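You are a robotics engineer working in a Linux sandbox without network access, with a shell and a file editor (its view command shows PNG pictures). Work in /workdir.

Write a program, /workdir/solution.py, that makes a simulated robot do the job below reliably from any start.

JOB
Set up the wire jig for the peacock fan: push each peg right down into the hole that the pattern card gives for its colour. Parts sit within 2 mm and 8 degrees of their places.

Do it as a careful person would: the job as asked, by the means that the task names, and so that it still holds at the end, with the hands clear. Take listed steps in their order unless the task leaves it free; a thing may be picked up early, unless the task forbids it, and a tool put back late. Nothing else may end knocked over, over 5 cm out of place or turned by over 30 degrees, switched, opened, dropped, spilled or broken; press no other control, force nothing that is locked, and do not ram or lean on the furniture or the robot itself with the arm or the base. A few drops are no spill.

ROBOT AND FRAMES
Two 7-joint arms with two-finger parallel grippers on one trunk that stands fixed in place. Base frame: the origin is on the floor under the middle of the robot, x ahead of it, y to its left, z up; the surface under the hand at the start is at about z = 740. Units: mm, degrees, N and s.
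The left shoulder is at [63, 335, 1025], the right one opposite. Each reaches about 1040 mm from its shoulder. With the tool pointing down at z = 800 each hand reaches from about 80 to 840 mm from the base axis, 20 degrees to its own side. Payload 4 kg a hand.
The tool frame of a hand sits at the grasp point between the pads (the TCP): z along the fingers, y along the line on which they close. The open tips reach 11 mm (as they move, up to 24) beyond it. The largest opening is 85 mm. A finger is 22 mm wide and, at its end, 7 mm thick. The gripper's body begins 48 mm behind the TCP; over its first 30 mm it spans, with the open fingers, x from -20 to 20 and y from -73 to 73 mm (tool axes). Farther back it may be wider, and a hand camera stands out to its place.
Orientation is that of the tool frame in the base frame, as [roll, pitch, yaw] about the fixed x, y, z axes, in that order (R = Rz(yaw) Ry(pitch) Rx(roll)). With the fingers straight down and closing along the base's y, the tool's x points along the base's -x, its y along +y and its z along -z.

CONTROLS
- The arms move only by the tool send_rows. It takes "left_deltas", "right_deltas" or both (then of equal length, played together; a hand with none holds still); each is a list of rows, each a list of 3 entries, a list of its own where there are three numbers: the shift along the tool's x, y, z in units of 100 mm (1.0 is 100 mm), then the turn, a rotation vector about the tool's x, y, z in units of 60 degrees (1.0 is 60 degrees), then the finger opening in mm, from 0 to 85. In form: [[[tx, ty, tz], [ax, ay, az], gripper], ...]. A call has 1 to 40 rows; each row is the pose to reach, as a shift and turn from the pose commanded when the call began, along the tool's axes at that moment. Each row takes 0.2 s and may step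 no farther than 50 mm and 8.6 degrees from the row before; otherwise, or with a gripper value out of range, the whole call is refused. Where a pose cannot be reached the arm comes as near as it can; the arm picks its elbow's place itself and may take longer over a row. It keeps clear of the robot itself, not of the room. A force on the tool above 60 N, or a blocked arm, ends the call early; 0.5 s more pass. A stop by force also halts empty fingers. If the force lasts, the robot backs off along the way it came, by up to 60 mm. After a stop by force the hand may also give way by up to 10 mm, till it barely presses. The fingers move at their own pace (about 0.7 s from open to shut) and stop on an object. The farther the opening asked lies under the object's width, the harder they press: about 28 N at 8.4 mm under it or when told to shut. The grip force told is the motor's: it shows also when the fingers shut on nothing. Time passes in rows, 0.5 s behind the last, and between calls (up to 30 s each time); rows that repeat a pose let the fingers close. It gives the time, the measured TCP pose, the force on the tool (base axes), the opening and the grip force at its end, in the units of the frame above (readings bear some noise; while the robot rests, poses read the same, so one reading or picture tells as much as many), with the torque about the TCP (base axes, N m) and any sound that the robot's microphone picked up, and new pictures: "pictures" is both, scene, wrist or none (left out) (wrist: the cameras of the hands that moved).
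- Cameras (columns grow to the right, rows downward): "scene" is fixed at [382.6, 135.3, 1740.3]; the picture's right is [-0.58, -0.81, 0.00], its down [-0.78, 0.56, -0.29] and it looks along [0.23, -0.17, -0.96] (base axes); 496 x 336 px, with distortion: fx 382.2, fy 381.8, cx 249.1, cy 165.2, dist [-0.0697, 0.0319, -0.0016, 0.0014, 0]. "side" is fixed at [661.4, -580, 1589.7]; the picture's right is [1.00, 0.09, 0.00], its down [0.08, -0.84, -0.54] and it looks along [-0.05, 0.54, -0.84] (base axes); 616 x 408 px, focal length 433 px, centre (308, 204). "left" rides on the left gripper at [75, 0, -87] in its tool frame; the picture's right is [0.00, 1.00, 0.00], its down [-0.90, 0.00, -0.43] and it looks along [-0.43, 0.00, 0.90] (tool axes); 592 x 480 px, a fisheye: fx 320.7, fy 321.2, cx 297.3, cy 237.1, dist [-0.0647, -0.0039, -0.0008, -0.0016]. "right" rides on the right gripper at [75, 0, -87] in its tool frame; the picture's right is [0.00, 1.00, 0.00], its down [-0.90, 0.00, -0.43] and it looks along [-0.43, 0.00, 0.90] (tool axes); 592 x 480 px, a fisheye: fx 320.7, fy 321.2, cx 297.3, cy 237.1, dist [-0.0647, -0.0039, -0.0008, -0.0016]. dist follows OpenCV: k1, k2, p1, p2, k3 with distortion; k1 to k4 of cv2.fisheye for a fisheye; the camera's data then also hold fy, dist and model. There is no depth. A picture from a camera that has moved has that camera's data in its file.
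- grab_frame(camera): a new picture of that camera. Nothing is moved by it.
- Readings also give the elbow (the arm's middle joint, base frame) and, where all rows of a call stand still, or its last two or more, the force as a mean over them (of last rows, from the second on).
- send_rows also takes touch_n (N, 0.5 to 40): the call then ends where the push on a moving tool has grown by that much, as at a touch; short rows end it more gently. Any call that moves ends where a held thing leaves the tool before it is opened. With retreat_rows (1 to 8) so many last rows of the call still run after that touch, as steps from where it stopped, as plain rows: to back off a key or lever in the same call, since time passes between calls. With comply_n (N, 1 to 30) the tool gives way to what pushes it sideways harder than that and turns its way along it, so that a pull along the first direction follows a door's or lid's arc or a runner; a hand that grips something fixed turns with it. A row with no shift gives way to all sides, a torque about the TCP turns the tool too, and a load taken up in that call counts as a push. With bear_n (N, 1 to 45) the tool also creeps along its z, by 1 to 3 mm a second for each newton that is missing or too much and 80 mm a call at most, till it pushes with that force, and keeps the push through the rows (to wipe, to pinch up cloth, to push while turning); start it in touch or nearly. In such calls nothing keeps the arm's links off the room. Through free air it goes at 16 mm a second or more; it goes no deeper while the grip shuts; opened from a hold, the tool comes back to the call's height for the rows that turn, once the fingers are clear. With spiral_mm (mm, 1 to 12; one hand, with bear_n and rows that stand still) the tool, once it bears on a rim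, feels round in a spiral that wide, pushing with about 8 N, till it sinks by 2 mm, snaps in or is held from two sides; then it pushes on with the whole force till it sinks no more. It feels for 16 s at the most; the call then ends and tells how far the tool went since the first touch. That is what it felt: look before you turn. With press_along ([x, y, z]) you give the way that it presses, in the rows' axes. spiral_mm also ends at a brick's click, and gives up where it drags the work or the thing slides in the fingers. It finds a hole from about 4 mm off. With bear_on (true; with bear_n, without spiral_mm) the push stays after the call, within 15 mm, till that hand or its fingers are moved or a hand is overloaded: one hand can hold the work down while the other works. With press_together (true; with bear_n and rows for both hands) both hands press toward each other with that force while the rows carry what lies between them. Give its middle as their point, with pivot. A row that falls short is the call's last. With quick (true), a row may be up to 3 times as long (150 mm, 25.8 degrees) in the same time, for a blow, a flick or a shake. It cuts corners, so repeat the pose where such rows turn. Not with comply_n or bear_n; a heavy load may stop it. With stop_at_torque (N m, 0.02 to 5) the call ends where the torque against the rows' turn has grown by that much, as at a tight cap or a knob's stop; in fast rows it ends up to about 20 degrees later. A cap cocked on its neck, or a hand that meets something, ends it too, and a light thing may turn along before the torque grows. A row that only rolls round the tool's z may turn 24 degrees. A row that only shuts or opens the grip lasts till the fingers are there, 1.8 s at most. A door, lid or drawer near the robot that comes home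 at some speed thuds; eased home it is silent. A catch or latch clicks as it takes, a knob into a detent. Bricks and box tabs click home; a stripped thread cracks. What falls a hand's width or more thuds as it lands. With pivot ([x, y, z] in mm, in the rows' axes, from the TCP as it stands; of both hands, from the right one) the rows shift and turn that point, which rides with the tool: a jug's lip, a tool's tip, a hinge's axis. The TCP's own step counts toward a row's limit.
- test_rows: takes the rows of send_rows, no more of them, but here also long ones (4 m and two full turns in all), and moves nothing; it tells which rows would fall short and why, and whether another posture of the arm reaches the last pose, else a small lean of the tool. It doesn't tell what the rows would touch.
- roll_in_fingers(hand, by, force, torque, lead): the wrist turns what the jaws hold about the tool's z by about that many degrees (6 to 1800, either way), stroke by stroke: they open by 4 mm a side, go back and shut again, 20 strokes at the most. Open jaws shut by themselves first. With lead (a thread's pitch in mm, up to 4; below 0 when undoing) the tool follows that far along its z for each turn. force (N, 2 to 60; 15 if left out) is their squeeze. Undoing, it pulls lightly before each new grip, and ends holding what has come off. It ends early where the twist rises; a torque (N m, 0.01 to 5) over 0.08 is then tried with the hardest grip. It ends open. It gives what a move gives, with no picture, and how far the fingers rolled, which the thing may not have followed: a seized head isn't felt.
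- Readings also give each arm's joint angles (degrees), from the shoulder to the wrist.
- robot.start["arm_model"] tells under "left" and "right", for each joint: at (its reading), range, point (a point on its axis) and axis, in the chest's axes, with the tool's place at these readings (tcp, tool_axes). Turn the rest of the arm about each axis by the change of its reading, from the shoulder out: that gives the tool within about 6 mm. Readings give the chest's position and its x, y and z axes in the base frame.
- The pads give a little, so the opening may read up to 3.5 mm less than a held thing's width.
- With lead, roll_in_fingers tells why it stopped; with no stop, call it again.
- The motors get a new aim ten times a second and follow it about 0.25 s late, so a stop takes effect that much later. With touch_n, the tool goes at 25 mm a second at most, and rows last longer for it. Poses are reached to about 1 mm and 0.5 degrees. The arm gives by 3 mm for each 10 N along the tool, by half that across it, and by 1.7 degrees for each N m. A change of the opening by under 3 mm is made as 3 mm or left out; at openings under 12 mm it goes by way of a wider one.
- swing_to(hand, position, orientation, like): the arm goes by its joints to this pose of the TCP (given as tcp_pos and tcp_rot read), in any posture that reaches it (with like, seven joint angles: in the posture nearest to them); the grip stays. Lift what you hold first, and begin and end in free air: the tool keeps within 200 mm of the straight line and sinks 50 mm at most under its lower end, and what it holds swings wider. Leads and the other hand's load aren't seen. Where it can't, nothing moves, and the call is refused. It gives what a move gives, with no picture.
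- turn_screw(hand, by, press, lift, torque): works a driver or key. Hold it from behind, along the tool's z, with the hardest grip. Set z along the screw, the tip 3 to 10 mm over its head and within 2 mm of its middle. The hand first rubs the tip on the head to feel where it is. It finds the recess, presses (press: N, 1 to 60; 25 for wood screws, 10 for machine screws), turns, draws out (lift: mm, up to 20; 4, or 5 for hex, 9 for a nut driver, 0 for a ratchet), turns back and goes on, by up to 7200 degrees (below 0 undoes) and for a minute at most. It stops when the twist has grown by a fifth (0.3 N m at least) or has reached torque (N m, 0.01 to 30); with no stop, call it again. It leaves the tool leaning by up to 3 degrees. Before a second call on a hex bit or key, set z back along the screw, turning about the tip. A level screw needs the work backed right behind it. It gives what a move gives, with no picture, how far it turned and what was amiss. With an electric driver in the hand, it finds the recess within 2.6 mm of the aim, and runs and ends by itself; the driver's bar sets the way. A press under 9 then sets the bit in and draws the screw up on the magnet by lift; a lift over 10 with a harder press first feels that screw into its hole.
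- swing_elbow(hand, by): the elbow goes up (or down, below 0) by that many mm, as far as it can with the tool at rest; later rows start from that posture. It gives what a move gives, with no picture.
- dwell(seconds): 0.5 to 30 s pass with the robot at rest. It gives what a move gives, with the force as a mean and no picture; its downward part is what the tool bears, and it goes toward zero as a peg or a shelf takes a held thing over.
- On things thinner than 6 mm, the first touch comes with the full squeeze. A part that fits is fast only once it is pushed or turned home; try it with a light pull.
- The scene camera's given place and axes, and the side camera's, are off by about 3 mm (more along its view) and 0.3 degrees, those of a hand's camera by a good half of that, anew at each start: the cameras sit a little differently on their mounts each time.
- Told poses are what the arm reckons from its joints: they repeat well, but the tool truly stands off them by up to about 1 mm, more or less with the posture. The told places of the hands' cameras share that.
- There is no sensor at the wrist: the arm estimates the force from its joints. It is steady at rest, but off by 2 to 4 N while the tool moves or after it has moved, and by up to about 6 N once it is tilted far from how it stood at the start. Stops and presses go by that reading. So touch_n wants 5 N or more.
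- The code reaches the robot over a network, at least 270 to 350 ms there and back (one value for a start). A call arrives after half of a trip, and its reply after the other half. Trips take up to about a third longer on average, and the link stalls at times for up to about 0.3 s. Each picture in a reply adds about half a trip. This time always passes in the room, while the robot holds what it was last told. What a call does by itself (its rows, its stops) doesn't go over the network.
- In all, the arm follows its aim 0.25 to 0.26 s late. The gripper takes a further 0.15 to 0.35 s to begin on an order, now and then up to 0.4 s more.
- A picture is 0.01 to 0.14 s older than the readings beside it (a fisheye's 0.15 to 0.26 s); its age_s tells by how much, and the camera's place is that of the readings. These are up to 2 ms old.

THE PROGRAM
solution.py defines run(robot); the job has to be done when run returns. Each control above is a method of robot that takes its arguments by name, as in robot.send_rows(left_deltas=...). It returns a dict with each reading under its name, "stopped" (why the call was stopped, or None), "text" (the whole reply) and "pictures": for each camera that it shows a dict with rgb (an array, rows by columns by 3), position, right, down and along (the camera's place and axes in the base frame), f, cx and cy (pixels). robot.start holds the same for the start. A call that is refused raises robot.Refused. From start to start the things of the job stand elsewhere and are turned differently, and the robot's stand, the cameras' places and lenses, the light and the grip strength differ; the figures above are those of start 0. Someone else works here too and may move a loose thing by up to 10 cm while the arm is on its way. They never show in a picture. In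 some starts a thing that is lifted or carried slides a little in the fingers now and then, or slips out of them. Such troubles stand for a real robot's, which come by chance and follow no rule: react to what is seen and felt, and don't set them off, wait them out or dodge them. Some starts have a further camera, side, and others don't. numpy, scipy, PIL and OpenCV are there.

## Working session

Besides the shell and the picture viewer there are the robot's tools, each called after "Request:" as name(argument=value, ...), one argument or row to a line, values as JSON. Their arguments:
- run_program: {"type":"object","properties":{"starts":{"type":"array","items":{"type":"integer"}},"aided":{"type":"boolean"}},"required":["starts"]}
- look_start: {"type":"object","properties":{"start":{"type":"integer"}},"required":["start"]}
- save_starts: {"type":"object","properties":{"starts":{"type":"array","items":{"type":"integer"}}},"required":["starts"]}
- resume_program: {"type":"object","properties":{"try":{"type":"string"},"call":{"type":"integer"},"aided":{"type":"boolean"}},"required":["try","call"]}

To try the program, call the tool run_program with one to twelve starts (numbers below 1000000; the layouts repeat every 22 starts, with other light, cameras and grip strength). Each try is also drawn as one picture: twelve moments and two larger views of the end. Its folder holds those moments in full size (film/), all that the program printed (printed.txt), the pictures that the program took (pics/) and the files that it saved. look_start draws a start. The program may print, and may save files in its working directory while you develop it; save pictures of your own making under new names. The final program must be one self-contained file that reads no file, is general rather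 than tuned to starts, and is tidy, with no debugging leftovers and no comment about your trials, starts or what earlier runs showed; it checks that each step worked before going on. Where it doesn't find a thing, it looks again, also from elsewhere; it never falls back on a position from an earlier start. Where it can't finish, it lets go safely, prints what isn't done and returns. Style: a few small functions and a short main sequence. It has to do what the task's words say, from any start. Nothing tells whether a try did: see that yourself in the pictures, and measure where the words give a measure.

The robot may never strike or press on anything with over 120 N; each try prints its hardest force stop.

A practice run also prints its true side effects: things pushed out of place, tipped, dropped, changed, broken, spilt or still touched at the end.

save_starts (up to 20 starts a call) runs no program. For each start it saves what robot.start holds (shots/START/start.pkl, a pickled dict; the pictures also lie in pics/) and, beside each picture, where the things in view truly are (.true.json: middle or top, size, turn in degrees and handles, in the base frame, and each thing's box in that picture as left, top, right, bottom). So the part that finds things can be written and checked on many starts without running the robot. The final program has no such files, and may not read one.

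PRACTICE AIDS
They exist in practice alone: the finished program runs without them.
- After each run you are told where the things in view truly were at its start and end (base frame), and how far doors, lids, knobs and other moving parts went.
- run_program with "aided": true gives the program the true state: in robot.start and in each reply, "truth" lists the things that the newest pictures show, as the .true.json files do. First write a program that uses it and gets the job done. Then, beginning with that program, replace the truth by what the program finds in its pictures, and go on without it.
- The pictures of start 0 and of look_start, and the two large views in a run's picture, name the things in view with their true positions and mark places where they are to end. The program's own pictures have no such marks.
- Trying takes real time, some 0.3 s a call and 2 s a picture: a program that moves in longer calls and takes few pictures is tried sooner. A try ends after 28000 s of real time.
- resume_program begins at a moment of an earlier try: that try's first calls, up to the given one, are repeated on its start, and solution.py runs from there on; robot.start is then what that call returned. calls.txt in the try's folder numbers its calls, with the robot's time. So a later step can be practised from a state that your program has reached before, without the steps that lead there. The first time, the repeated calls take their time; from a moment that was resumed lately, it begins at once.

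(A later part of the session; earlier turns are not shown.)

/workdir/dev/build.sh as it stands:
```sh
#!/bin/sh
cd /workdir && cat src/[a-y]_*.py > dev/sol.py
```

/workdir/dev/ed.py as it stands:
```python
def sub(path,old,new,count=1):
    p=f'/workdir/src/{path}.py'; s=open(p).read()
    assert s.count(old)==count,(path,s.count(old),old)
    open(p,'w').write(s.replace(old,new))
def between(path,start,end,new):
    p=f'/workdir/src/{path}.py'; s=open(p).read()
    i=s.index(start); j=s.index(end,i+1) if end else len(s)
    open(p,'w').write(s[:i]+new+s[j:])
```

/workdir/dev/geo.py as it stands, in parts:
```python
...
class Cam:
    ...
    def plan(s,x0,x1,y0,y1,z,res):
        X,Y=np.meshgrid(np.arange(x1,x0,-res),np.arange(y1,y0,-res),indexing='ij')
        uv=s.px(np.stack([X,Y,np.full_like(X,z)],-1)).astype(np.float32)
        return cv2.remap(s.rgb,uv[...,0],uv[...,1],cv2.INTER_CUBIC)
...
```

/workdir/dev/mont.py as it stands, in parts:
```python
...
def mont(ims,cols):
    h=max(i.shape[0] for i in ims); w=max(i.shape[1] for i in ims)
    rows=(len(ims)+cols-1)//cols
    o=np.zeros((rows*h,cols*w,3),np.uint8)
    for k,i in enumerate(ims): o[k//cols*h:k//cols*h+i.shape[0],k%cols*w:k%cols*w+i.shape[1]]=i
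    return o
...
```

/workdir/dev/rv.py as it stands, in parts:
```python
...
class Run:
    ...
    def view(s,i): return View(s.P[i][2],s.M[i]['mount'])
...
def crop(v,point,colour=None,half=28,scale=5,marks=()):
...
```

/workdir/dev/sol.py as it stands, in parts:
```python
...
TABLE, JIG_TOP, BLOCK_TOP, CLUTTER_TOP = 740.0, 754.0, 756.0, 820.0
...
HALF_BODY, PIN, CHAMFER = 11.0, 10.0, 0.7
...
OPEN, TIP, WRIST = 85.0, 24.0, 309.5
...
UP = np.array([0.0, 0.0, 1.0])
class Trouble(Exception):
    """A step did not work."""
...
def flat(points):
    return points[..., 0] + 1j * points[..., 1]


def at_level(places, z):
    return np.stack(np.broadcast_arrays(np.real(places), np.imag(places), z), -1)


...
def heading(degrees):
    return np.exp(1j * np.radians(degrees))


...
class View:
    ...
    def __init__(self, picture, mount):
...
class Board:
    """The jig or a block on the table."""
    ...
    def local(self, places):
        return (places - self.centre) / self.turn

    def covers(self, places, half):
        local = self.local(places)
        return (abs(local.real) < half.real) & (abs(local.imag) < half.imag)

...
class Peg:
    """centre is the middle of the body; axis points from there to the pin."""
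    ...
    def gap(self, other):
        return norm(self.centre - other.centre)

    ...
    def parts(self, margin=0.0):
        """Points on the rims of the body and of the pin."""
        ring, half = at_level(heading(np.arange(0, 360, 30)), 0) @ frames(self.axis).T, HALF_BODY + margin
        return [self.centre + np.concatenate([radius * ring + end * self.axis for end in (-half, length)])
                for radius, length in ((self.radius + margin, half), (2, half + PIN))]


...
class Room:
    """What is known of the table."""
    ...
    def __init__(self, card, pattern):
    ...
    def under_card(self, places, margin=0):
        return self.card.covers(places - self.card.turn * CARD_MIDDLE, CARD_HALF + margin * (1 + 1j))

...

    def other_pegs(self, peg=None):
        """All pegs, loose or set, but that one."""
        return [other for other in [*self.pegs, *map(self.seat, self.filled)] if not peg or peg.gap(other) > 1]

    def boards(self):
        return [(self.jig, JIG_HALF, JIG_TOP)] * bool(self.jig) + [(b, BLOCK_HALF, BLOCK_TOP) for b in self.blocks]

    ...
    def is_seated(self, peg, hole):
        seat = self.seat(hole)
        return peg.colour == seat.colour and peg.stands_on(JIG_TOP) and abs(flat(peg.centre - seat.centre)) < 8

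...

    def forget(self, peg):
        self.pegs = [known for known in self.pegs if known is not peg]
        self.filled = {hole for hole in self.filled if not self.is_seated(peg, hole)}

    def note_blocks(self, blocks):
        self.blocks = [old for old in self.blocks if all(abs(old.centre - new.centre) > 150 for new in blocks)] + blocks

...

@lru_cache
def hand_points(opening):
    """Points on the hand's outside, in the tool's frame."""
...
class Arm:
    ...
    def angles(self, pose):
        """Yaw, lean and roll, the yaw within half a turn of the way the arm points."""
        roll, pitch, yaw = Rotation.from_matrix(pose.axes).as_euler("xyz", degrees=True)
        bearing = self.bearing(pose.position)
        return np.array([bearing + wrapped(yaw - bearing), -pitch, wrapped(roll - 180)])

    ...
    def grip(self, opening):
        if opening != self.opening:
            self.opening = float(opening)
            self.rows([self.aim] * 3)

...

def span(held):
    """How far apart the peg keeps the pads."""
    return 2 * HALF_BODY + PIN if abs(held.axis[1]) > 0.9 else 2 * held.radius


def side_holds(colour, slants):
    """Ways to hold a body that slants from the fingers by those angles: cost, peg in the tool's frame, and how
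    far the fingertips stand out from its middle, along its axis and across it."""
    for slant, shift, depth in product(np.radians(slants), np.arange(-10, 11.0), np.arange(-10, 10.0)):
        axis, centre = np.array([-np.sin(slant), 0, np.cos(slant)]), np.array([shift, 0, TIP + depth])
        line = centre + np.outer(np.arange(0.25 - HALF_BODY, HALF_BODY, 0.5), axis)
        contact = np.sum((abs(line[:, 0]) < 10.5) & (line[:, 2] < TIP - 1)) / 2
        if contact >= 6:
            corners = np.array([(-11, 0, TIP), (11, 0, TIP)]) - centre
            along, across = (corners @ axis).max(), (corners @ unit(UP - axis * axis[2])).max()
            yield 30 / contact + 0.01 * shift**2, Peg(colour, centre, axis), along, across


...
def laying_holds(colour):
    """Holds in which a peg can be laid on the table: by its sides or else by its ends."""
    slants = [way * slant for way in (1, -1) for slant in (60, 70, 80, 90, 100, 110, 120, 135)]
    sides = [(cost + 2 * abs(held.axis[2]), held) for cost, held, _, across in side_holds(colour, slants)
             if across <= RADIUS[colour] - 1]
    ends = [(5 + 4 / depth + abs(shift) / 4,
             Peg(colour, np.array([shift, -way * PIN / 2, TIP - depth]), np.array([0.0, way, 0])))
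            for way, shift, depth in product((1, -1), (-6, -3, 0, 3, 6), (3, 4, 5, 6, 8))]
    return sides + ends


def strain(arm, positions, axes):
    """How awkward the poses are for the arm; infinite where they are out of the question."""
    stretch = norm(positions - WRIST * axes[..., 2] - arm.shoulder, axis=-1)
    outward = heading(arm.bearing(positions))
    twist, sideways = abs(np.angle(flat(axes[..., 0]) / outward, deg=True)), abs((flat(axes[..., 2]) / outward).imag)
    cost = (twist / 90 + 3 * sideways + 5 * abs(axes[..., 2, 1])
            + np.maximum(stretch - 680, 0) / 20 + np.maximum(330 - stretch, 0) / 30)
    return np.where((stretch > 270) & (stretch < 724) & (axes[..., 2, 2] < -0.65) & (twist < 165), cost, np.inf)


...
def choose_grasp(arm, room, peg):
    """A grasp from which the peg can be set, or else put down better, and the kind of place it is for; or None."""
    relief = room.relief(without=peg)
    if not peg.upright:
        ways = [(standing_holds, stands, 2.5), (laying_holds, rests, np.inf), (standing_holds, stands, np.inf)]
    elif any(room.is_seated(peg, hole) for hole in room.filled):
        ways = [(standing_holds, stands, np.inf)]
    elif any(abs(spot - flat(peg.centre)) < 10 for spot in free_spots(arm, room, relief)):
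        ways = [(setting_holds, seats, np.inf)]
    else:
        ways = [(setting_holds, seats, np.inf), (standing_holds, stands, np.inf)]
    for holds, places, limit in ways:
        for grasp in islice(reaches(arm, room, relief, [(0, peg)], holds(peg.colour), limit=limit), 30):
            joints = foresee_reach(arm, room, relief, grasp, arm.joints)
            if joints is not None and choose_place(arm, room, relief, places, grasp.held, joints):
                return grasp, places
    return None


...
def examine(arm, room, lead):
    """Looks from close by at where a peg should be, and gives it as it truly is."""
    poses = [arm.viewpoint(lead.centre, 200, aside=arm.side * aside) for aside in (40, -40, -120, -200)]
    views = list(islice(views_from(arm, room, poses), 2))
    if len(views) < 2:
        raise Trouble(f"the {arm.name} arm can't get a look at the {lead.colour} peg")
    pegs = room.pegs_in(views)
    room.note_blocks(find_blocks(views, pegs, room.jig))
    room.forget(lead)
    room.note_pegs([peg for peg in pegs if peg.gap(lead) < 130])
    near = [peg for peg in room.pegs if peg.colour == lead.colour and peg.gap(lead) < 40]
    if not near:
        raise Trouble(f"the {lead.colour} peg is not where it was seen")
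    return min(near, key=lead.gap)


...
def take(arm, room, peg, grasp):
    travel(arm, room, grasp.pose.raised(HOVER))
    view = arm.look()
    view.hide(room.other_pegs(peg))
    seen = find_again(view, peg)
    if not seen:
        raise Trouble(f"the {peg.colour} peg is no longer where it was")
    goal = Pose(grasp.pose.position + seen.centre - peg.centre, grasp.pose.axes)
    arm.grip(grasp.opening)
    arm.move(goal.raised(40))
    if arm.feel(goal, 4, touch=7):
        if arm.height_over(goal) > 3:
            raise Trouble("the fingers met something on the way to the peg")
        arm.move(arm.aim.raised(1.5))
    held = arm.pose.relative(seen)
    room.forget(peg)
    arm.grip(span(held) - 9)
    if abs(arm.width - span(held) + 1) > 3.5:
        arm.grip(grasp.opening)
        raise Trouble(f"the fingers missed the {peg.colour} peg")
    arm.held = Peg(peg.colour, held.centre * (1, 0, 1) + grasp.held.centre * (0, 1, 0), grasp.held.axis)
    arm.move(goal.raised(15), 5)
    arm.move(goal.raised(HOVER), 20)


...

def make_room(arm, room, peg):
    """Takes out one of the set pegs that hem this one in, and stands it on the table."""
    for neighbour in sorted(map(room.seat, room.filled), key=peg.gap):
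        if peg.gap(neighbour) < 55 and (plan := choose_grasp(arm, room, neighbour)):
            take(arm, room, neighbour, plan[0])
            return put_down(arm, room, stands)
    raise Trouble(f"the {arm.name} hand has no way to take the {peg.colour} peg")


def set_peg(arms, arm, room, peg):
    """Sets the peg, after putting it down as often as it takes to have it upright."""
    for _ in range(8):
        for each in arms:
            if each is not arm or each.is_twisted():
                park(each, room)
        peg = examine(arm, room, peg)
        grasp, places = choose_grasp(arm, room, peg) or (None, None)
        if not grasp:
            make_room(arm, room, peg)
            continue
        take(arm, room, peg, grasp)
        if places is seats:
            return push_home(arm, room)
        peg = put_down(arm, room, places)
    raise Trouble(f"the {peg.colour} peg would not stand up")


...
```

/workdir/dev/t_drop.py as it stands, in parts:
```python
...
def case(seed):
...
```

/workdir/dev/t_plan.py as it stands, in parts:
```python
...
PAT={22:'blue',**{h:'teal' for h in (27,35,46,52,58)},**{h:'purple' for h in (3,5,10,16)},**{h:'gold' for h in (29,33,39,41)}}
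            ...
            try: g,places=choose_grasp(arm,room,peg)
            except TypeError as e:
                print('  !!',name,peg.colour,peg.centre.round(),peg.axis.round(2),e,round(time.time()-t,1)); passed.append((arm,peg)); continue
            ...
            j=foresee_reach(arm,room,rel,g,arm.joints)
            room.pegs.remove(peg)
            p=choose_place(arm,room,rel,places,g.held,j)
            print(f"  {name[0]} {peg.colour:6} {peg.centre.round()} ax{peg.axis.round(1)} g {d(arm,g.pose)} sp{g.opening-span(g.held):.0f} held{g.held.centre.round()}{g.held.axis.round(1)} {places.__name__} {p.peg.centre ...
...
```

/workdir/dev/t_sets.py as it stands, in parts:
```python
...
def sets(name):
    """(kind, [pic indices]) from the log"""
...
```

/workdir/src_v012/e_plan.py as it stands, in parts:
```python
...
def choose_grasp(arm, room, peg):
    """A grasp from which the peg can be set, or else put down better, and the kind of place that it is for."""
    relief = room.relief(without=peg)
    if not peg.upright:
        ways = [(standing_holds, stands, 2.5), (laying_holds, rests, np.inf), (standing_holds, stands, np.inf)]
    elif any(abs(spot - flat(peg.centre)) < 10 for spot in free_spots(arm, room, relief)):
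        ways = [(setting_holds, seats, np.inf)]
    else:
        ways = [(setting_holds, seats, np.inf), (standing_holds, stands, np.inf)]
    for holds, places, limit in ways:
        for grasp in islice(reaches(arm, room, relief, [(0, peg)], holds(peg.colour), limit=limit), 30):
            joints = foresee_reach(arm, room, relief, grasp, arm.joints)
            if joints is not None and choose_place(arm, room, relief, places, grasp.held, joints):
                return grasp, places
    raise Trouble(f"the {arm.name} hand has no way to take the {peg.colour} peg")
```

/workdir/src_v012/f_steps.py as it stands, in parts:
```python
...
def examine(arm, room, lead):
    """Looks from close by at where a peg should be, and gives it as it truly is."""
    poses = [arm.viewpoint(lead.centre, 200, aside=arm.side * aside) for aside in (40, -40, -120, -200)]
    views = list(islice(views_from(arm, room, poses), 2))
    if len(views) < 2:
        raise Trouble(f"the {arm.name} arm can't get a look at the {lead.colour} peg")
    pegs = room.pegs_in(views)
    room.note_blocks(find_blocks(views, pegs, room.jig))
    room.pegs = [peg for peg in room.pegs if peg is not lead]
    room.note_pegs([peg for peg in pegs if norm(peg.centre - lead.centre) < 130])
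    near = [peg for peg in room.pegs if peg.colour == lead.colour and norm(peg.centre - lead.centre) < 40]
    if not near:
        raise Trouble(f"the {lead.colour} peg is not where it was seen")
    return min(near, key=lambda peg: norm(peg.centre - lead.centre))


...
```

Request:
run_program(
  starts=[0,2,5,8,11,16],
  aided=true,
)

```text
start 0: the program ran to its end; ended at 2562 s after 1478 calls; force stops 0; side effects: none; picture: runs/013_start0/film.png
truly, at the start (base frame, mm): wire jig middle [685.0, -15.0, 747.0], turned -90.0 degrees; jig peg middle [717.0, 250.0, 762.0], turned 102.0 degrees; jig peg middle [595.0, 251.0, 756.0], turned -127.0 degrees; jig peg middle [731.0, 148.0, 756.0], turned -116.0 degrees; jig peg middle [683.0, -316.0, 762.0], turned 90.0 degrees; jig peg middle [628.0, -264.0, 762.0], turned 90.0 degrees; jig peg middle [616.0, 145.0, 756.0], turned 138.0 degrees; jig peg middle [760.0, 313.0, 762.0], turned 102.0 degrees; jig peg middle [762.0, -159.0, 751.0], turned -179.0 degrees; jig peg middle [683.0, -264.0, 762.0], turned 90.0 degrees; jig peg middle [632.0, -389.0, 751.0], turned -179.0 degrees; jig peg middle [771.0, 262.0, 762.0], turned 102.0 degrees; jig peg middle [706.0, 301.0, 762.0], turned 102.0 degrees; jig peg middle [629.0, -212.0, 762.0], turned 90.0 degrees; jig peg middle [743.0, -355.0, 756.0], turned 139.0 degrees; teal t-shirt middle [627.0, 531.0, 766.0], its own corners (two of the hem, then the upper outer ends) [[604.0, 586.0, 746.0], [650.0, 560.0, 742.0], [593.0, 521.0, 741.0], [773.0, 532.0, 747.0]], the middle of its top edge [665.0, 491.0, 742.0], 20% lying open
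truly, at the end (base frame, mm): wire jig middle [685.0, -15.0, 747.0], turned -90.0 degrees; jig peg middle [663.0, -15.0, 760.0], turned -39.0 degrees; jig peg middle [685.0, 29.0, 760.0], turned -141.0 degrees; jig peg middle [707.0, 7.0, 760.0], turned -125.0 degrees; jig peg middle [666.0, -147.0, 747.0], turned -146.0 degrees; jig peg middle [685.0, -58.0, 760.0], turned 104.0 degrees; jig peg middle [729.0, 51.0, 760.0], turned 137.0 degrees; jig peg middle [685.0, 73.0, 760.0], turned 79.0 degrees; jig peg middle [751.0, -15.0, 760.0], turned 169.0 degrees; jig peg middle [729.0, -80.0, 760.0], turned 137.0 degrees; jig peg middle [685.0, -103.0, 760.0], turned -157.0 degrees; jig peg middle [619.0, 8.0, 760.0], turned 81.0 degrees; jig peg middle [641.0, 51.0, 760.0], turned 79.0 degrees; jig peg middle [641.0, -80.0, 760.0], turned 45.0 degrees; jig peg middle [619.0, -37.0, 760.0], turned 26.0 degrees; small basket middle [593.0, -540.0, 770.0], turned -90.0 degrees
Looking again: the peg slipped out.
Looking again: the right hand has no way to take the gold peg.
Looking again: D5.
Looking again: the fingers met something on the way to the peg.
Looking again: D6.
Looking again: D7.
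Looking again: the gold peg is not where it was seen.
Looking again: D8.
Looking again: D9.
Looking again: D10.
Looking again: D11.
Looking again: D12.
Looking again: the right hand has no way to take the gold peg.
Looking again: the left hand has no way to take the gold peg.
Looking again: the right hand has no way to take the gold peg.
Looking again: the left hand has no way to take the gold peg.
Looking again: the right hand has no way to take the gold peg.
Looking again: the left hand has no way to take the gold peg.
Not done: gold in E6.

start 2: the program ran to its end; ended at 1867 s after 1074 calls; force stops 0; side effects: none; picture: runs/013_start2/film.png
truly, at the start (base frame, mm): wire jig middle [596.0, -65.0, 747.0], turned 4.0 degrees; jig peg middle [635.0, 185.0, 762.0], turned 90.0 degrees; jig peg middle [542.0, 226.0, 756.0], turned -35.0 degrees; jig peg middle [663.0, 96.0, 756.0], turned 83.0 degrees; jig peg middle [635.0, -367.0, 762.0], turned 90.0 degrees; jig peg middle [580.0, -315.0, 762.0], turned 90.0 degrees; jig peg middle [580.0, 133.0, 762.0], turned 90.0 degrees; jig peg middle [711.0, 276.0, 756.0], turned -146.0 degrees; jig peg middle [703.0, -182.0, 751.0], turned 6.0 degrees; jig peg middle [635.0, -315.0, 762.0], turned 90.0 degrees; jig peg middle [485.0, -394.0, 756.0], turned 10.0 degrees; jig peg middle [690.0, 185.0, 762.0], turned 90.0 degrees; jig peg middle [650.0, 313.0, 748.0], turned 174.0 degrees; jig peg middle [570.0, -191.0, 748.0], turned -179.0 degrees; jig peg middle [729.0, -396.0, 756.0], turned 143.0 degrees; peg block middle [635.0, 185.0, 748.0], turned -90.0 degrees
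truly, at the end (base frame, mm): wire jig middle [596.0, -65.0, 747.0], turned 4.0 degrees; jig peg middle [598.0, -87.0, 760.0], turned 175.0 degrees; jig peg middle [616.0, -41.0, 760.0], turned -65.0 degrees; jig peg middle [640.0, -61.0, 760.0], turned 67.0 degrees; jig peg middle [573.0, -45.0, 760.0], turned 120.0 degrees; jig peg middle [552.0, -68.0, 760.0], turned 120.0 degrees; jig peg middle [659.0, -16.0, 760.0], turned 83.0 degrees; jig peg middle [591.0, 1.0, 760.0], turned 124.0 degrees; jig peg middle [527.0, -26.0, 760.0], turned -127.0 degrees; jig peg middle [684.0, -58.0, 760.0], turned -74.0 degrees; jig peg middle [508.0, -71.0, 760.0], turned 109.0 degrees; jig peg middle [665.0, -104.0, 760.0], turned 64.0 degrees; jig peg middle [623.0, -129.0, 760.0], turned -68.0 degrees; jig peg middle [534.0, -113.0, 760.0], turned 166.0 degrees; jig peg middle [579.0, -132.0, 760.0], turned 176.0 degrees; teal t-shirt middle [577.0, 481.0, 766.0], its own corners (two of the hem, then the upper outer ends) [[554.0, 536.0, 746.0], [601.0, 510.0, 742.0], [543.0, 471.0, 741.0], [723.0, 482.0, 747.0]], the middle of its top edge [615.0, 441.0, 742.0], 20% lying open
Looking again: D5.
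Looking again: D6.
Looking again: D7.
Looking again: D8.
Looking again: D9.
Looking again: D10.
Looking again: D11.
Looking again: D12.
Looking again: D13.
Done: all 14 pegs are set.

start 5: the program ran to its end; ended at 2141 s after 1173 calls; force stops 0; side effects: none; picture: runs/013_start5/film.png
truly, at the start (base frame, mm): wire jig middle [685.0, -15.0, 747.0], turned -90.0 degrees; jig peg middle [685.0, 235.0, 762.0], turned 90.0 degrees; jig peg middle [593.0, 262.0, 756.0], turned -163.0 degrees; jig peg middle [740.0, 183.0, 762.0], turned 90.0 degrees; jig peg middle [714.0, -351.0, 762.0], turned 87.0 degrees; jig peg middle [662.0, -296.0, 762.0], turned 87.0 degrees; jig peg middle [618.0, 124.0, 756.0], turned 11.0 degrees; jig peg middle [825.0, 276.0, 751.0], turned -88.0 degrees; jig peg middle [768.0, -174.0, 756.0], turned -24.0 degrees; jig peg middle [717.0, -299.0, 762.0], turned 87.0 degrees; jig peg middle [659.0, -348.0, 762.0], turned 87.0 degrees; jig peg middle [740.0, 235.0, 762.0], turned 90.0 degrees; jig peg middle [685.0, 287.0, 762.0], turned 90.0 degrees; jig peg middle [666.0, -244.0, 762.0], turned 87.0 degrees; jig peg middle [769.0, -354.0, 762.0], turned 87.0 degrees; peg block middle [685.0, 235.0, 748.0], turned -90.0 degrees
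truly, at the end (base frame, mm): wire jig middle [685.0, -15.0, 747.0], turned -90.0 degrees; jig peg middle [663.0, -15.0, 760.0], turned -16.0 degrees; jig peg middle [685.0, 29.0, 760.0], turned -177.0 degrees; jig peg middle [707.0, 7.0, 760.0], turned 74.0 degrees; jig peg middle [707.0, -36.0, 760.0], turned 108.0 degrees; jig peg middle [685.0, -58.0, 760.0], turned 109.0 degrees; jig peg middle [687.0, 119.0, 751.0], turned -120.0 degrees; jig peg middle [729.0, 51.0, 760.0], turned -139.0 degrees; jig peg middle [751.0, -14.0, 760.0], turned 61.0 degrees; jig peg middle [685.0, -102.0, 760.0], turned 70.0 degrees; jig peg middle [729.0, -80.0, 760.0], turned 159.0 degrees; jig peg middle [619.0, 8.0, 760.0], turned 87.0 degrees; jig peg middle [641.0, 51.0, 760.0], turned 75.0 degrees; jig peg middle [641.0, -80.0, 760.0], turned -49.0 degrees; jig peg middle [619.0, -36.0, 760.0], turned 107.0 degrees; small basket middle [593.0, -540.0, 770.0], turned -90.0 degrees
Looking again: D5.
Looking again: D6.
Looking again: the teal peg is not where it was seen.
Looking again: D7.
Looking again: the left hand has no way to take the teal peg.
Looking again: D8.
Looking again: D9.
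Looking again: D10.
Looking again: D11.
Looking again: D12.
Looking again: the left hand has no way to take the teal peg.
Looking again: the right hand has no way to take the teal peg.
Looking again: the left hand has no way to take the teal peg.
Looking again: the right hand has no way to take the teal peg.
Looking again: the left hand has no way to take the teal peg.
Looking again: the right hand has no way to take the teal peg.
Not done: teal in D1.

start 8: the program ran to its end; ended at 2156 s after 1149 calls; force stops 0; side effects: none; picture: runs/013_start8/film.png
truly, at the start (base frame, mm): wire jig middle [697.0, 47.0, 747.0], turned 104.0 degrees; jig peg middle [695.0, 287.0, 762.0], turned 86.0 degrees; jig peg middle [591.0, 344.0, 747.0], turned 87.0 degrees; jig peg middle [746.0, 231.0, 762.0], turned 86.0 degrees; jig peg middle [703.0, -305.0, 756.0], turned 32.0 degrees; jig peg middle [630.0, -215.0, 762.0], turned 90.0 degrees; jig peg middle [636.0, 239.0, 762.0], turned 86.0 degrees; jig peg middle [754.0, 334.0, 762.0], turned 86.0 degrees; jig peg middle [799.0, -150.0, 751.0], turned 91.0 degrees; jig peg middle [685.0, -215.0, 762.0], turned 90.0 degrees; jig peg middle [554.0, -290.0, 751.0], turned -88.0 degrees; jig peg middle [750.0, 282.0, 762.0], turned 86.0 degrees; jig peg middle [703.0, 392.0, 748.0], turned 3.0 degrees; jig peg middle [631.0, -124.0, 756.0], turned -126.0 degrees; jig peg middle [792.0, -236.0, 748.0], turned -90.0 degrees; peg block middle [685.0, -215.0, 748.0], turned -90.0 degrees
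truly, at the end (base frame, mm): wire jig middle [697.0, 47.0, 747.0], turned 104.0 degrees; jig peg middle [718.0, 53.0, 760.0], turned 77.0 degrees; jig peg middle [670.0, 63.0, 760.0], turned -105.0 degrees; jig peg middle [687.0, 90.0, 760.0], turned 72.0 degrees; jig peg middle [681.0, 21.0, 760.0], turned 30.0 degrees; jig peg middle [707.0, 5.0, 760.0], turned 110.0 degrees; jig peg middle [676.0, 133.0, 760.0], turned 79.0 degrees; jig peg middle [638.0, 101.0, 760.0], turned 53.0 degrees; jig peg middle [633.0, 31.0, 760.0], turned 32.0 degrees; jig peg middle [718.0, -38.0, 760.0], turned -22.0 degrees; jig peg middle [670.0, -27.0, 760.0], turned 118.0 degrees; jig peg middle [724.0, 122.0, 760.0], turned 92.0 degrees; jig peg middle [756.0, -6.0, 760.0], turned -68.0 degrees; jig peg middle [756.0, 84.0, 760.0], turned 146.0 degrees; jig peg middle [767.0, 42.0, 760.0], turned -87.0 degrees; small basket middle [593.0, -490.0, 770.0], turned -90.0 degrees
Looking again: D5.
Looking again: D6.
Looking again: D7.
Looking again: D8.
Looking again: D9.
Looking again: D10.
Looking again: D11.
Looking again: D12.
Looking again: the teal peg is not where it was seen.
Looking again: D13.
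Looking again: the teal peg is not where it was seen.
Done: all 14 pegs are set.

start 11: the program ran to its end; ended at 1918 s after 1072 calls; force stops 0; side effects: none; picture: runs/013_start11/film.png
truly, at the start (base frame, mm): wire jig middle [617.0, 23.0, 747.0], turned -153.0 degrees; jig peg middle [648.0, 300.0, 762.0], turned 94.0 degrees; jig peg middle [589.0, 348.0, 762.0], turned 94.0 degrees; jig peg middle [707.0, 253.0, 762.0], turned 94.0 degrees; jig peg middle [651.0, -304.0, 756.0], turned -75.0 degrees; jig peg middle [580.0, -215.0, 762.0], turned 90.0 degrees; jig peg middle [597.0, 245.0, 762.0], turned 94.0 degrees; jig peg middle [761.0, 352.0, 751.0], turned 145.0 degrees; jig peg middle [690.0, -163.0, 762.0], turned 90.0 degrees; jig peg middle [635.0, -215.0, 762.0], turned 90.0 degrees; jig peg middle [574.0, -344.0, 751.0], turned -180.0 degrees; jig peg middle [703.0, 305.0, 762.0], turned 94.0 degrees; jig peg middle [644.0, 352.0, 762.0], turned 94.0 degrees; jig peg middle [537.0, -186.0, 748.0], turned 92.0 degrees; jig peg middle [692.0, -334.0, 748.0], turned 172.0 degrees; peg block middle [648.0, 300.0, 748.0], turned -86.0 degrees
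truly, at the end (base frame, mm): wire jig middle [617.0, 23.0, 747.0], turned -153.0 degrees; jig peg middle [607.0, 43.0, 760.0], turned 70.0 degrees; jig peg middle [656.0, 43.0, 760.0], turned 72.0 degrees; jig peg middle [647.0, 14.0, 760.0], turned 27.0 degrees; jig peg middle [578.0, 4.0, 760.0], turned -76.0 degrees; jig peg middle [608.0, -7.0, 760.0], turned 106.0 degrees; jig peg middle [695.0, 63.0, 760.0], turned 79.0 degrees; jig peg middle [696.0, 14.0, 760.0], turned 10.0 degrees; jig peg middle [578.0, -46.0, 760.0], turned 169.0 degrees; jig peg middle [647.0, -35.0, 760.0], turned 156.0 degrees; jig peg middle [539.0, -17.0, 760.0], turned -142.0 degrees; jig peg middle [607.0, 92.0, 760.0], turned 63.0 degrees; jig peg middle [656.0, 92.0, 760.0], turned 80.0 degrees; jig peg middle [567.0, 72.0, 760.0], turned 118.0 degrees; jig peg middle [538.0, 32.0, 760.0], turned -144.0 degrees; small basket middle [543.0, -490.0, 770.0], turned -90.0 degrees
Looking again: D5.
Looking again: D6.
Looking again: D7.
Looking again: D8.
Looking again: D9.
Looking again: D10.
Looking again: D11.
Looking again: D12.
Looking again: D13.
Done: all 14 pegs are set.

start 16: the program ran to its end; ended at 1875 s after 1040 calls; force stops 0; side effects: none; picture: runs/013_start16/film.png
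truly, at the start (base frame, mm): wire jig middle [714.0, -75.0, 747.0], turned -70.0 degrees; jig peg middle [730.0, 211.0, 762.0], turned 95.0 degrees; jig peg middle [670.0, 258.0, 762.0], turned 95.0 degrees; jig peg middle [704.0, 96.0, 756.0], turned 178.0 degrees; jig peg middle [735.0, -367.0, 762.0], turned 90.0 degrees; jig peg middle [680.0, -315.0, 762.0], turned 90.0 degrees; jig peg middle [680.0, 154.0, 762.0], turned 95.0 degrees; jig peg middle [780.0, 268.0, 762.0], turned 95.0 degrees; jig peg middle [790.0, -263.0, 762.0], turned 90.0 degrees; jig peg middle [735.0, -315.0, 762.0], turned 90.0 degrees; jig peg middle [680.0, -367.0, 762.0], turned 90.0 degrees; jig peg middle [785.0, 216.0, 762.0], turned 95.0 degrees; jig peg middle [725.0, 263.0, 762.0], turned 95.0 degrees; jig peg middle [680.0, -263.0, 762.0], turned 90.0 degrees; jig peg middle [856.0, -347.0, 748.0], turned -86.0 degrees; peg block middle [730.0, 211.0, 748.0], turned -85.0 degrees
truly, at the end (base frame, mm): wire jig middle [714.0, -75.0, 747.0], turned -70.0 degrees; jig peg middle [694.0, -82.0, 760.0], turned 122.0 degrees; jig peg middle [699.0, -34.0, 760.0], turned 72.0 degrees; jig peg middle [727.0, -47.0, 760.0], turned -75.0 degrees; jig peg middle [742.0, -88.0, 760.0], turned 119.0 degrees; jig peg middle [729.0, -116.0, 760.0], turned 105.0 degrees; jig peg middle [733.0, 2.0, 760.0], turned 82.0 degrees; jig peg middle [684.0, 8.0, 760.0], turned -57.0 degrees; jig peg middle [776.0, -52.0, 760.0], turned 75.0 degrees; jig peg middle [779.0, -121.0, 760.0], turned 98.0 degrees; jig peg middle [745.0, -157.0, 760.0], turned 106.0 degrees; jig peg middle [645.0, -77.0, 760.0], turned 65.0 degrees; jig peg middle [650.0, -28.0, 760.0], turned 65.0 degrees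; jig peg middle [696.0, -152.0, 760.0], turned 110.0 degrees; jig peg middle [660.0, -119.0, 760.0], turned -79.0 degrees; teal t-shirt middle [677.0, 481.0, 766.0], its own corners (two of the hem, then the upper outer ends) [[654.0, 536.0, 746.0], [701.0, 510.0, 742.0], [643.0, 471.0, 741.0], [823.0, 482.0, 747.0]], the middle of its top edge [715.0, 441.0, 742.0], 20% lying open
Looking again: the peg slipped out.
Looking again: D5.
Looking again: the peg slipped out.
Looking again: the peg slipped out.
Looking again: D8.
Looking again: D9.
Looking again: D10.
Looking again: D11.
Looking again: D12.
Looking again: D13.
Done: all 14 pegs are set.
```

```bash
cd /workdir && grep -n "make_room" runs/013_*/log.txt | cut -c1-190 | head -40; ls runs/013_start0/state* runs/013_start5/state* 2>/dev/null; for r in 0 5; do grep "ROOM" -A2 runs/013_start$r/log.txt | tail -2 | cut -c1-260; done; cat > dev/t_st.py <<'EOF'
import sys; sys.path.insert(0,'/workdir/dev')
from t_sets import *
ims=[]
for name,p in (('013_start0',(666,-147,747)),('013_start5',(687,119,751))):
    R=Run(name); idx=[i for k,i in sets(name) if k=='examine'][-1]
    for i in idx: ims.append(crop(R.view(i),p,half=90,scale=2))
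cv2.imwrite('/workdir/tmp/a.png',mont(ims,4))
EOF
timeout 100 python3 dev/t_st.py
```

```text
runs/013_start0/log.txt:289:[282 #157] > make_room right  gold[665.1, -143.0, 747.0]ax[0.56, -0.83, -0.0]
runs/013_start0/log.txt:290:[282 #157] !! make_room Trouble('the right hand has no way to take the gold peg')
runs/013_start0/log.txt:1662:[1735 #1001] > make_room right  gold[665.0, -142.9, 747.0]ax[0.56, -0.83, -0.0]
runs/013_start0/log.txt:1685:[1765 #1015] < make_room teal[410.0, -70.0, 761.0]ax[-0.0, -0.0, -1.0] cpu0.3
runs/013_start0/log.txt:1695:[1769 #1019] > make_room right  gold[665.1, -143.3, 747.0]ax[0.56, -0.83, -0.0]
runs/013_start0/log.txt:1696:[1769 #1019] !! make_room Trouble('the right hand has no way to take the gold peg')
runs/013_start0/log.txt:1772:[1852 #1068] > make_room left  gold[664.4, -143.9, 747.0]ax[0.57, -0.82, -0.0]
runs/013_start0/log.txt:1795:[1883 #1082] < make_room teal[410.0, 70.0, 761.0]ax[-0.0, -0.0, -1.0] cpu0.3
runs/013_start0/log.txt:1807:[1889 #1086] > make_room left  gold[664.1, -144.1, 747.0]ax[0.56, -0.83, -0.0]
runs/013_start0/log.txt:1808:[1889 #1086] !! make_room Trouble('the left hand has no way to take the gold peg')
runs/013_start0/log.txt:1886:[1978 #1137] > make_room right  gold[664.9, -143.3, 747.0]ax[0.56, -0.83, -0.0]
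runs/013_start0/log.txt:1909:[2007 #1151] < make_room teal[410.0, -70.0, 761.0]ax[-0.0, -0.0, -1.0] cpu0.3
runs/013_start0/log.txt:1919:[2011 #1155] > make_room right  gold[664.9, -142.9, 747.0]ax[0.56, -0.83, -0.0]
runs/013_start0/log.txt:1920:[2011 #1155] !! make_room Trouble('the right hand has no way to take the gold peg')
runs/013_start0/log.txt:1997:[2094 #1205] > make_room left  gold[664.6, -143.9, 747.0]ax[0.56, -0.83, -0.0]
runs/013_start0/log.txt:2020:[2123 #1219] < make_room teal[410.0, 70.0, 761.0]ax[-0.0, -0.0, -1.0] cpu0.3
runs/013_start0/log.txt:2030:[2128 #1223] > make_room left  gold[664.0, -144.0, 747.0]ax[0.57, -0.82, -0.0]
runs/013_start0/log.txt:2031:[2128 #1223] !! make_room Trouble('the left hand has no way to take the gold peg')
runs/013_start0/log.txt:2109:[2217 #1274] > make_room right  gold[665.2, -142.8, 747.0]ax[0.56, -0.83, -0.0]
runs/013_start0/log.txt:2132:[2246 #1288] < make_room teal[410.0, -70.0, 761.0]ax[-0.0, -0.0, -1.0] cpu0.3
runs/013_start0/log.txt:2142:[2251 #1292] > make_room right  gold[665.1, -142.9, 747.0]ax[0.56, -0.83, -0.0]
runs/013_start0/log.txt:2143:[2251 #1292] !! make_room Trouble('the right hand has no way to take the gold peg')
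runs/013_start0/log.txt:2218:[2334 #1341] > make_room left  gold[664.1, -143.8, 747.0]ax[0.56, -0.83, -0.0]
runs/013_start0/log.txt:2241:[2365 #1355] < make_room teal[410.0, 70.0, 761.0]ax[-0.0, -0.0, -1.0] cpu0.3
runs/013_start0/log.txt:2251:[2369 #1359] > make_room left  gold[663.8, -143.6, 747.0]ax[0.56, -0.83, -0.0]
runs/013_start0/log.txt:2252:[2369 #1359] !! make_room Trouble('the left hand has no way to take the gold peg')
runs/013_start5/log.txt:792:[872 #473] > make_room left  teal[692.1, 113.9, 751.0]ax[-0.86, 0.52, 0.0]
runs/013_start5/log.txt:793:[872 #473] !! make_room Trouble('the left hand has no way to take the teal peg')
runs/013_start5/log.txt:1604:[1799 #978] > make_room left  teal[692.0, 113.6, 751.0]ax[-0.87, 0.5, 0.0]
runs/013_start5/log.txt:1605:[1799 #978] !! make_room Trouble('the left hand has no way to take the teal peg')
runs/013_start5/log.txt:1641:[1842 #1002] > make_room right  teal[690.6, 116.2, 751.0]ax[-0.87, 0.5, 0.0]
runs/013_start5/log.txt:1642:[1842 #1002] !! make_room Trouble('the right hand has no way to take the teal peg')
runs/013_start5/log.txt:1678:[1885 #1026] > make_room left  teal[692.1, 113.7, 751.0]ax[-0.87, 0.5, 0.0]
runs/013_start5/log.txt:1679:[1885 #1026] !! make_room Trouble('the left hand has no way to take the teal peg')
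runs/013_start5/log.txt:1715:[1929 #1050] > make_room right  teal[690.6, 116.5, 751.0]ax[-0.86, 0.52, 0.0]
runs/013_start5/log.txt:1716:[1929 #1050] !! make_room Trouble('the right hand has no way to take the teal peg')
runs/013_start5/log.txt:1752:[1973 #1074] > make_room left  teal[692.1, 113.8, 751.0]ax[-0.87, 0.5, 0.0]
runs/013_start5/log.txt:1753:[1973 #1074] !! make_room Trouble('the left hand has no way to take the teal peg')
runs/013_start5/log.txt:1788:[2014 #1097] > make_room right  teal[690.9, 117.1, 751.0]ax[-0.87, 0.5, 0.0]
runs/013_start5/log.txt:1789:[2014 #1097] !! make_room Trouble('the right hand has no way to take the teal peg')
runs/013_start0/state_push_home_133.pkl
runs/013_start0/state_travel_133.pkl
[2562 #1478] ROOM Board((686.3-14.1j),-90.0) (Board((717.3+250.1j),102.0), Board((684.6-261.4j),89.4)) [3, 5, 10, 16, 22, 27, 29, 33, 35, 39, 46, 52, 58] Board((855.2+48.9j),-89.2)
[2562 #1478]     gold[664.7, -143.0, 747.0]ax[0.6, -0.8, -0.0]
[2141 #1173] ROOM Board((684.7-14.9j),-90.1) (Board((685.4+233.8j),89.7), Board((715.5-297.2j),86.2)) [3, 5, 10, 16, 22, 29, 33, 35, 39, 41, 46, 52, 58] Board((852.4-24.5j),-93.4)
[2141 #1173]     teal[689.7, 114.5, 756.6]ax[-0.83, 0.56, 0.0]
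```

View /workdir/tmp/a.png

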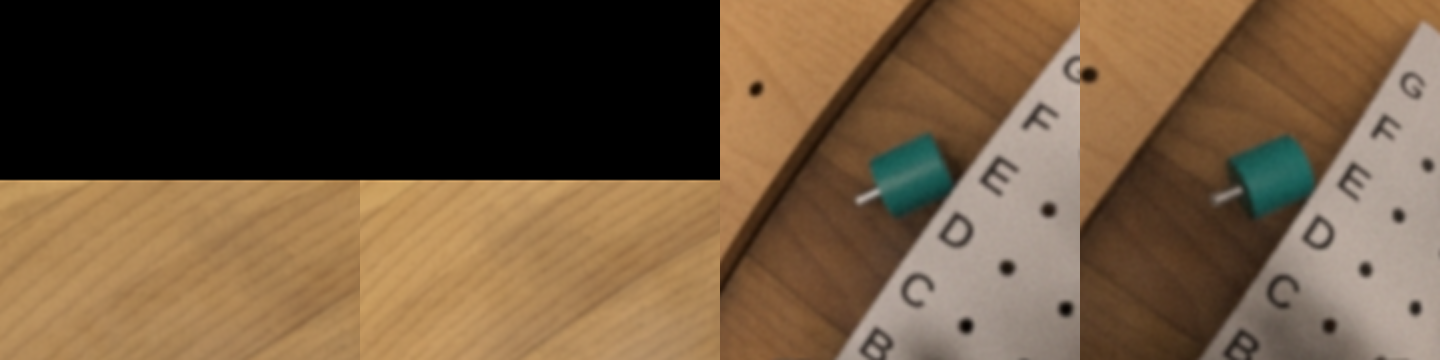

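```bash
cd /workdir && cat > /tmp/e4.py <<'EOF'
import sys; sys.path.insert(0,'/workdir/dev')
from ed import *
between('e_plan','def span(held):','def side_holds','''def extent(held):
    """How far the peg stands out from its middle toward the pads: at its head's end and at its pin's."""
    along, across = abs(held.axis[1]), np.hypot(held.axis[0], held.axis[2])
    body = HALF_BODY * along + held.radius * across
    return body, max(body, (HALF_BODY + PIN) * along + 2 * across)


def span(held):
    """How far apart the peg keeps the pads."""
    return sum(extent(held))


''')
sub('e_plan','''@lru_cache
def setting_holds''','''def level_holds(colour, turns):
    """Ways to hold a peg that lies square to the fingers and is turned against the pads by those angles."""
    for turn, shift, depth in product(turns, (-6, -3, 0, 3, 6), (3, 4, 5, 6, 8)):
        held = Peg(colour, np.array([shift, 0.0, TIP - depth]), at_level(heading(turn), 0))
        held.centre[1] = np.sign(turn) * np.subtract(*extent(held)) / 2
        yield 5 + 4 / depth + abs(shift) / 4, held


@lru_cache
def setting_holds''')
between('e_plan','    ends = [(5 + 4','def strain','''    return sides + list(level_holds(colour, (90, -90)))


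@lru_cache
def skew_holds(colour):
    """Holds across the corners, for a peg that lies close against something; it may turn as the jaws shut."""
    turns = [turn for turn in range(-165, 180, 15) if turn % 90]
    return [(cost + 4 * abs(held.axis[1]), held) for cost, held in level_holds(colour, turns)]


''')
sub('e_plan','''        ways = [(standing_holds, stands, 2.5), (laying_holds, rests, np.inf), (standing_holds, stands, np.inf)]
''','''        ways = [(standing_holds, stands, 2.5), (laying_holds, rests, np.inf), (standing_holds, stands, np.inf),
                (skew_holds, rests, np.inf)]
''')
sub('f_steps','''    arm.grip(span(held) - 9)
    if abs(arm.width - span(held) + 1) > 3.5:
''','''    arm.grip(2 * peg.radius - 9)
    if not 2 * peg.radius - 4.5 < arm.width < span(grasp.held) + 2.5:
''')
EOF
python3 /tmp/e4.py && dev/build.sh && awk 'length>120 {print FILENAME": "FNR": "length": "$0}' src/*.py
cat > dev/t_wall.py <<'EOF'
import sys; sys.path.insert(0,'/workdir/dev')
from t_drop import *
from collections import Counter
def free(room,p):
    pts=np.concatenate(p.parts()); pts=np.concatenate([pts,(pts+np.roll(pts,12,0))/2]); pts=pts[pts[:,2]<756]
    return not any(b.covers(flat(pts),h).any() for b,h,t in room.boards()) and not room.under_card(flat(pts)).any()
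def wall(seed):
    arms,room,p,k=case(seed); rng=np.random.default_rng(seed+1000)
    room.card=Board(complex(room.jig.centre.real+185,room.jig.centre.imag+30),-1j); room.__init__.__func__(r2:=Room.__new__(Room),room.card,PAT); room.card_heights=r2.card_heights
    while True:
        q=Peg(p.colour,at_level(room.jig.centre+complex(rng.uniform(-160,110),rng.uniform(-200,200)),TABLE+p.radius),p.axis)
        if free(room,q): break
    way=np.cross(UP,p.axis)*rng.choice([-1,1])
    for _ in range(60):
        n=Peg(q.colour,q.centre+way,q.axis)
        if not free(room,n): break
        q=n
    room.pegs=[q]; return arms,room,q,k
C=Counter(); T=[]
for seed in range(int(sys.argv[2]),int(sys.argv[3])):
    arms,room,p,k=(wall if sys.argv[1]=='wall' else case)(seed); res='none'
    for a in sorted(arms,key=lambda a:-a.side*(p.centre[1]-room.jig.centre.imag)):
        t=time.process_time(); plan=choose_grasp(a,room,p); T.append(time.process_time()-t)
        if plan: y=abs(plan[0].held.axis[1]); res='side' if y<.01 else 'ends' if y>.99 else 'skew'; break
    C[res]+=1
    if res=='none': print(seed,k,p.colour,np.round(room.jig.local(flat(p.centre))),np.round(p.centre),np.round(p.axis,1),flush=True)
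print(sys.argv[1],dict(C),'cpu max %.1f'%max(T))
EOF
(timeout 560 python3 dev/t_wall.py jig 0 160 > tmp/m1.txt 2>&1 &); timeout 560 python3 dev/t_wall.py wall 0 160; for i in $(seq 1 4); do pgrep -f t_wall.py >/dev/null || break; sleep 3; done; cat tmp/m1.txt
```

```text
24 1 gold (103-105j) [774. 172. 747.] [-0.2 -1.   0. ]
48 1 gold (23-102j) [ 626. -165.  747.] [1.  0.1 0. ]
56 6 purple (-126-46j) [772. -64. 748.] [-0.9 -0.3  0. ]
122 0 gold (15+108j) [793. -30. 747.] [-0.6  0.8  0. ]
wall {'skew': 25, 'side': 112, 'ends': 19, 'none': 4} cpu max 3.3
jig {'side': 125, 'skew': 15, 'ends': 20} cpu max 3.8
```

```bash
cd /workdir && cat > /tmp/e5.py <<'EOF'
import sys; sys.path.insert(0,'/workdir/dev')
from ed import *
between('f_steps','def make_room(','def set_peg(','')
sub('f_steps','''        grasp, places = choose_grasp(arm, room, peg) or (None, None)
        if not grasp:
            make_room(arm, room, peg)
            continue
''','''        grasp, places = choose_grasp(arm, room, peg)
''')
sub('e_plan','''    """A grasp from which the peg can be set, or else put down better, and the kind of place it is for; or None."""''',
'''    """A grasp from which the peg can be set, or else put down better, and the kind of place that it is for."""''')
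sub('e_plan','''    elif any(room.is_seated(peg, hole) for hole in room.filled):
        ways = [(standing_holds, stands, np.inf)]
''','')
sub('e_plan','''                return grasp, places
    return None
''','''                return grasp, places
    raise Trouble(f"the {arm.name} hand has no way to take the {peg.colour} peg")
''')
between('c_room','    def forget(self, peg):','    def note_blocks','')
sub('f_steps','    room.forget(peg)\n','    room.pegs.remove(peg)\n')
sub('f_steps','    room.forget(lead)\n','    room.pegs = [peg for peg in room.pegs if peg is not lead]\n')
sub('c_room','''        return [other for other in [*self.pegs, *map(self.seat, self.filled)] if not peg or peg.gap(other) > 1]''',
'''        return [other for other in [*self.pegs, *map(self.seat, self.filled)] if other is not peg]''')
sub('c_room','def other_pegs(self, peg=None):','def other_pegs(self, peg):')
sub('e_plan','(-6, -3, 0, 3, 6), (3, 4, 5, 6, 8)','(-8, -6, -3, 0, 3, 6, 8), (3, 4, 5, 6, 8)')
EOF
python3 /tmp/e5.py && dev/build.sh && sed -i 's/except TypeError as e:/except Trouble as e:/' dev/t_plan.py && python3 - <<'EOF'
s=open('/workdir/dev/t_wall.py').read()
s=s.replace("        t=time.process_time(); plan=choose_grasp(a,room,p); T","        t=time.process_time(); plan=None\n        with suppress(Trouble): plan=choose_grasp(a,room,p)\n        T")
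open('/workdir/dev/t_wall.py','w').write(s)
EOF
cat > dev/t_mrg.py <<'EOF'
import sys,glob,os; sys.path.insert(0,'/workdir/dev')
from t_sets import *
ims=[]
for d in sorted(sum((glob.glob(f'/workdir/runs/{a}*') for a in sys.argv[1:]),[])):
    name=os.path.basename(d); L=open(d+'/log.txt').read().split('\n'); o=[]
    for i,l in enumerate(L):
        if 'ROOM' in l:
            n=len(eval(re.search(r'(\[[\d, ]*\]) Board',l).group(1))); k=0
            while re.search(r'\]\s+(blue|teal|gold|purple)\[',L[i+1+k]): k+=1
            o.append(f'{n}+{k}'+('' if n+k==14 else '!'+l.split(']')[0].split()[1]))
    print(name,' '.join(o))
EOF
python3 dev/t_mrg.py 013; grep -n "!! examine\|!! take" runs/013_*/log.txt | cut -c1-140; (timeout 500 python3 dev/t_wall.py wall 0 200 > tmp/m1.txt 2>&1 &)
```

```text
013_start0 0+14 3+11 3+11 5+9 5+9 6+8 7+7 8+6 8+6 8+5!#635 10+4 11+3 12+2 12+2 12+2 12+2 12+2 12+2 12+2 13+1 13+1 13+1 13+1
013_start11 0+14 5+9 6+8 7+7 8+6 9+5 10+4 11+3 12+1!#870 13+1 13+1 14+0
013_start16 0+14 1+13 5+9 6+8 7+7 8+6 9+5 10+4 11+3 12+2 13+1 14+0
013_start2 0+14 5+9 6+8 7+7 8+6 9+5 10+4 11+3 12+2 13+1 14+0
013_start5 0+14 5+9 6+8 7+7 7+7 7+7 8+6 9+5 10+4 11+3 12+2 13+1 13+1 13+1 13+1 13+1 13+1 13+1 13+1 13+1
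013_start8 0+14 5+9 7+7 7+7 8+6 9+5 10+4 11+3 10+4 13+1 12+2 12+2 14+0
runs/013_start0/log.txt:486:[479 #270] !! take Trouble('the fingers met something on the way to the peg')
runs/013_start0/log.txt:832:[831 #481] !! examine Trouble('the gold peg is not where it was seen')
runs/013_start5/log.txt:630:[701 #376] !! examine Trouble('the teal peg is not where it was seen')
runs/013_start8/log.txt:1547:[1792 #951] !! examine Trouble('the teal peg is not where it was seen')
runs/013_start8/log.txt:1823:[2123 #1130] !! examine Trouble('the teal peg is not where it was seen')
```

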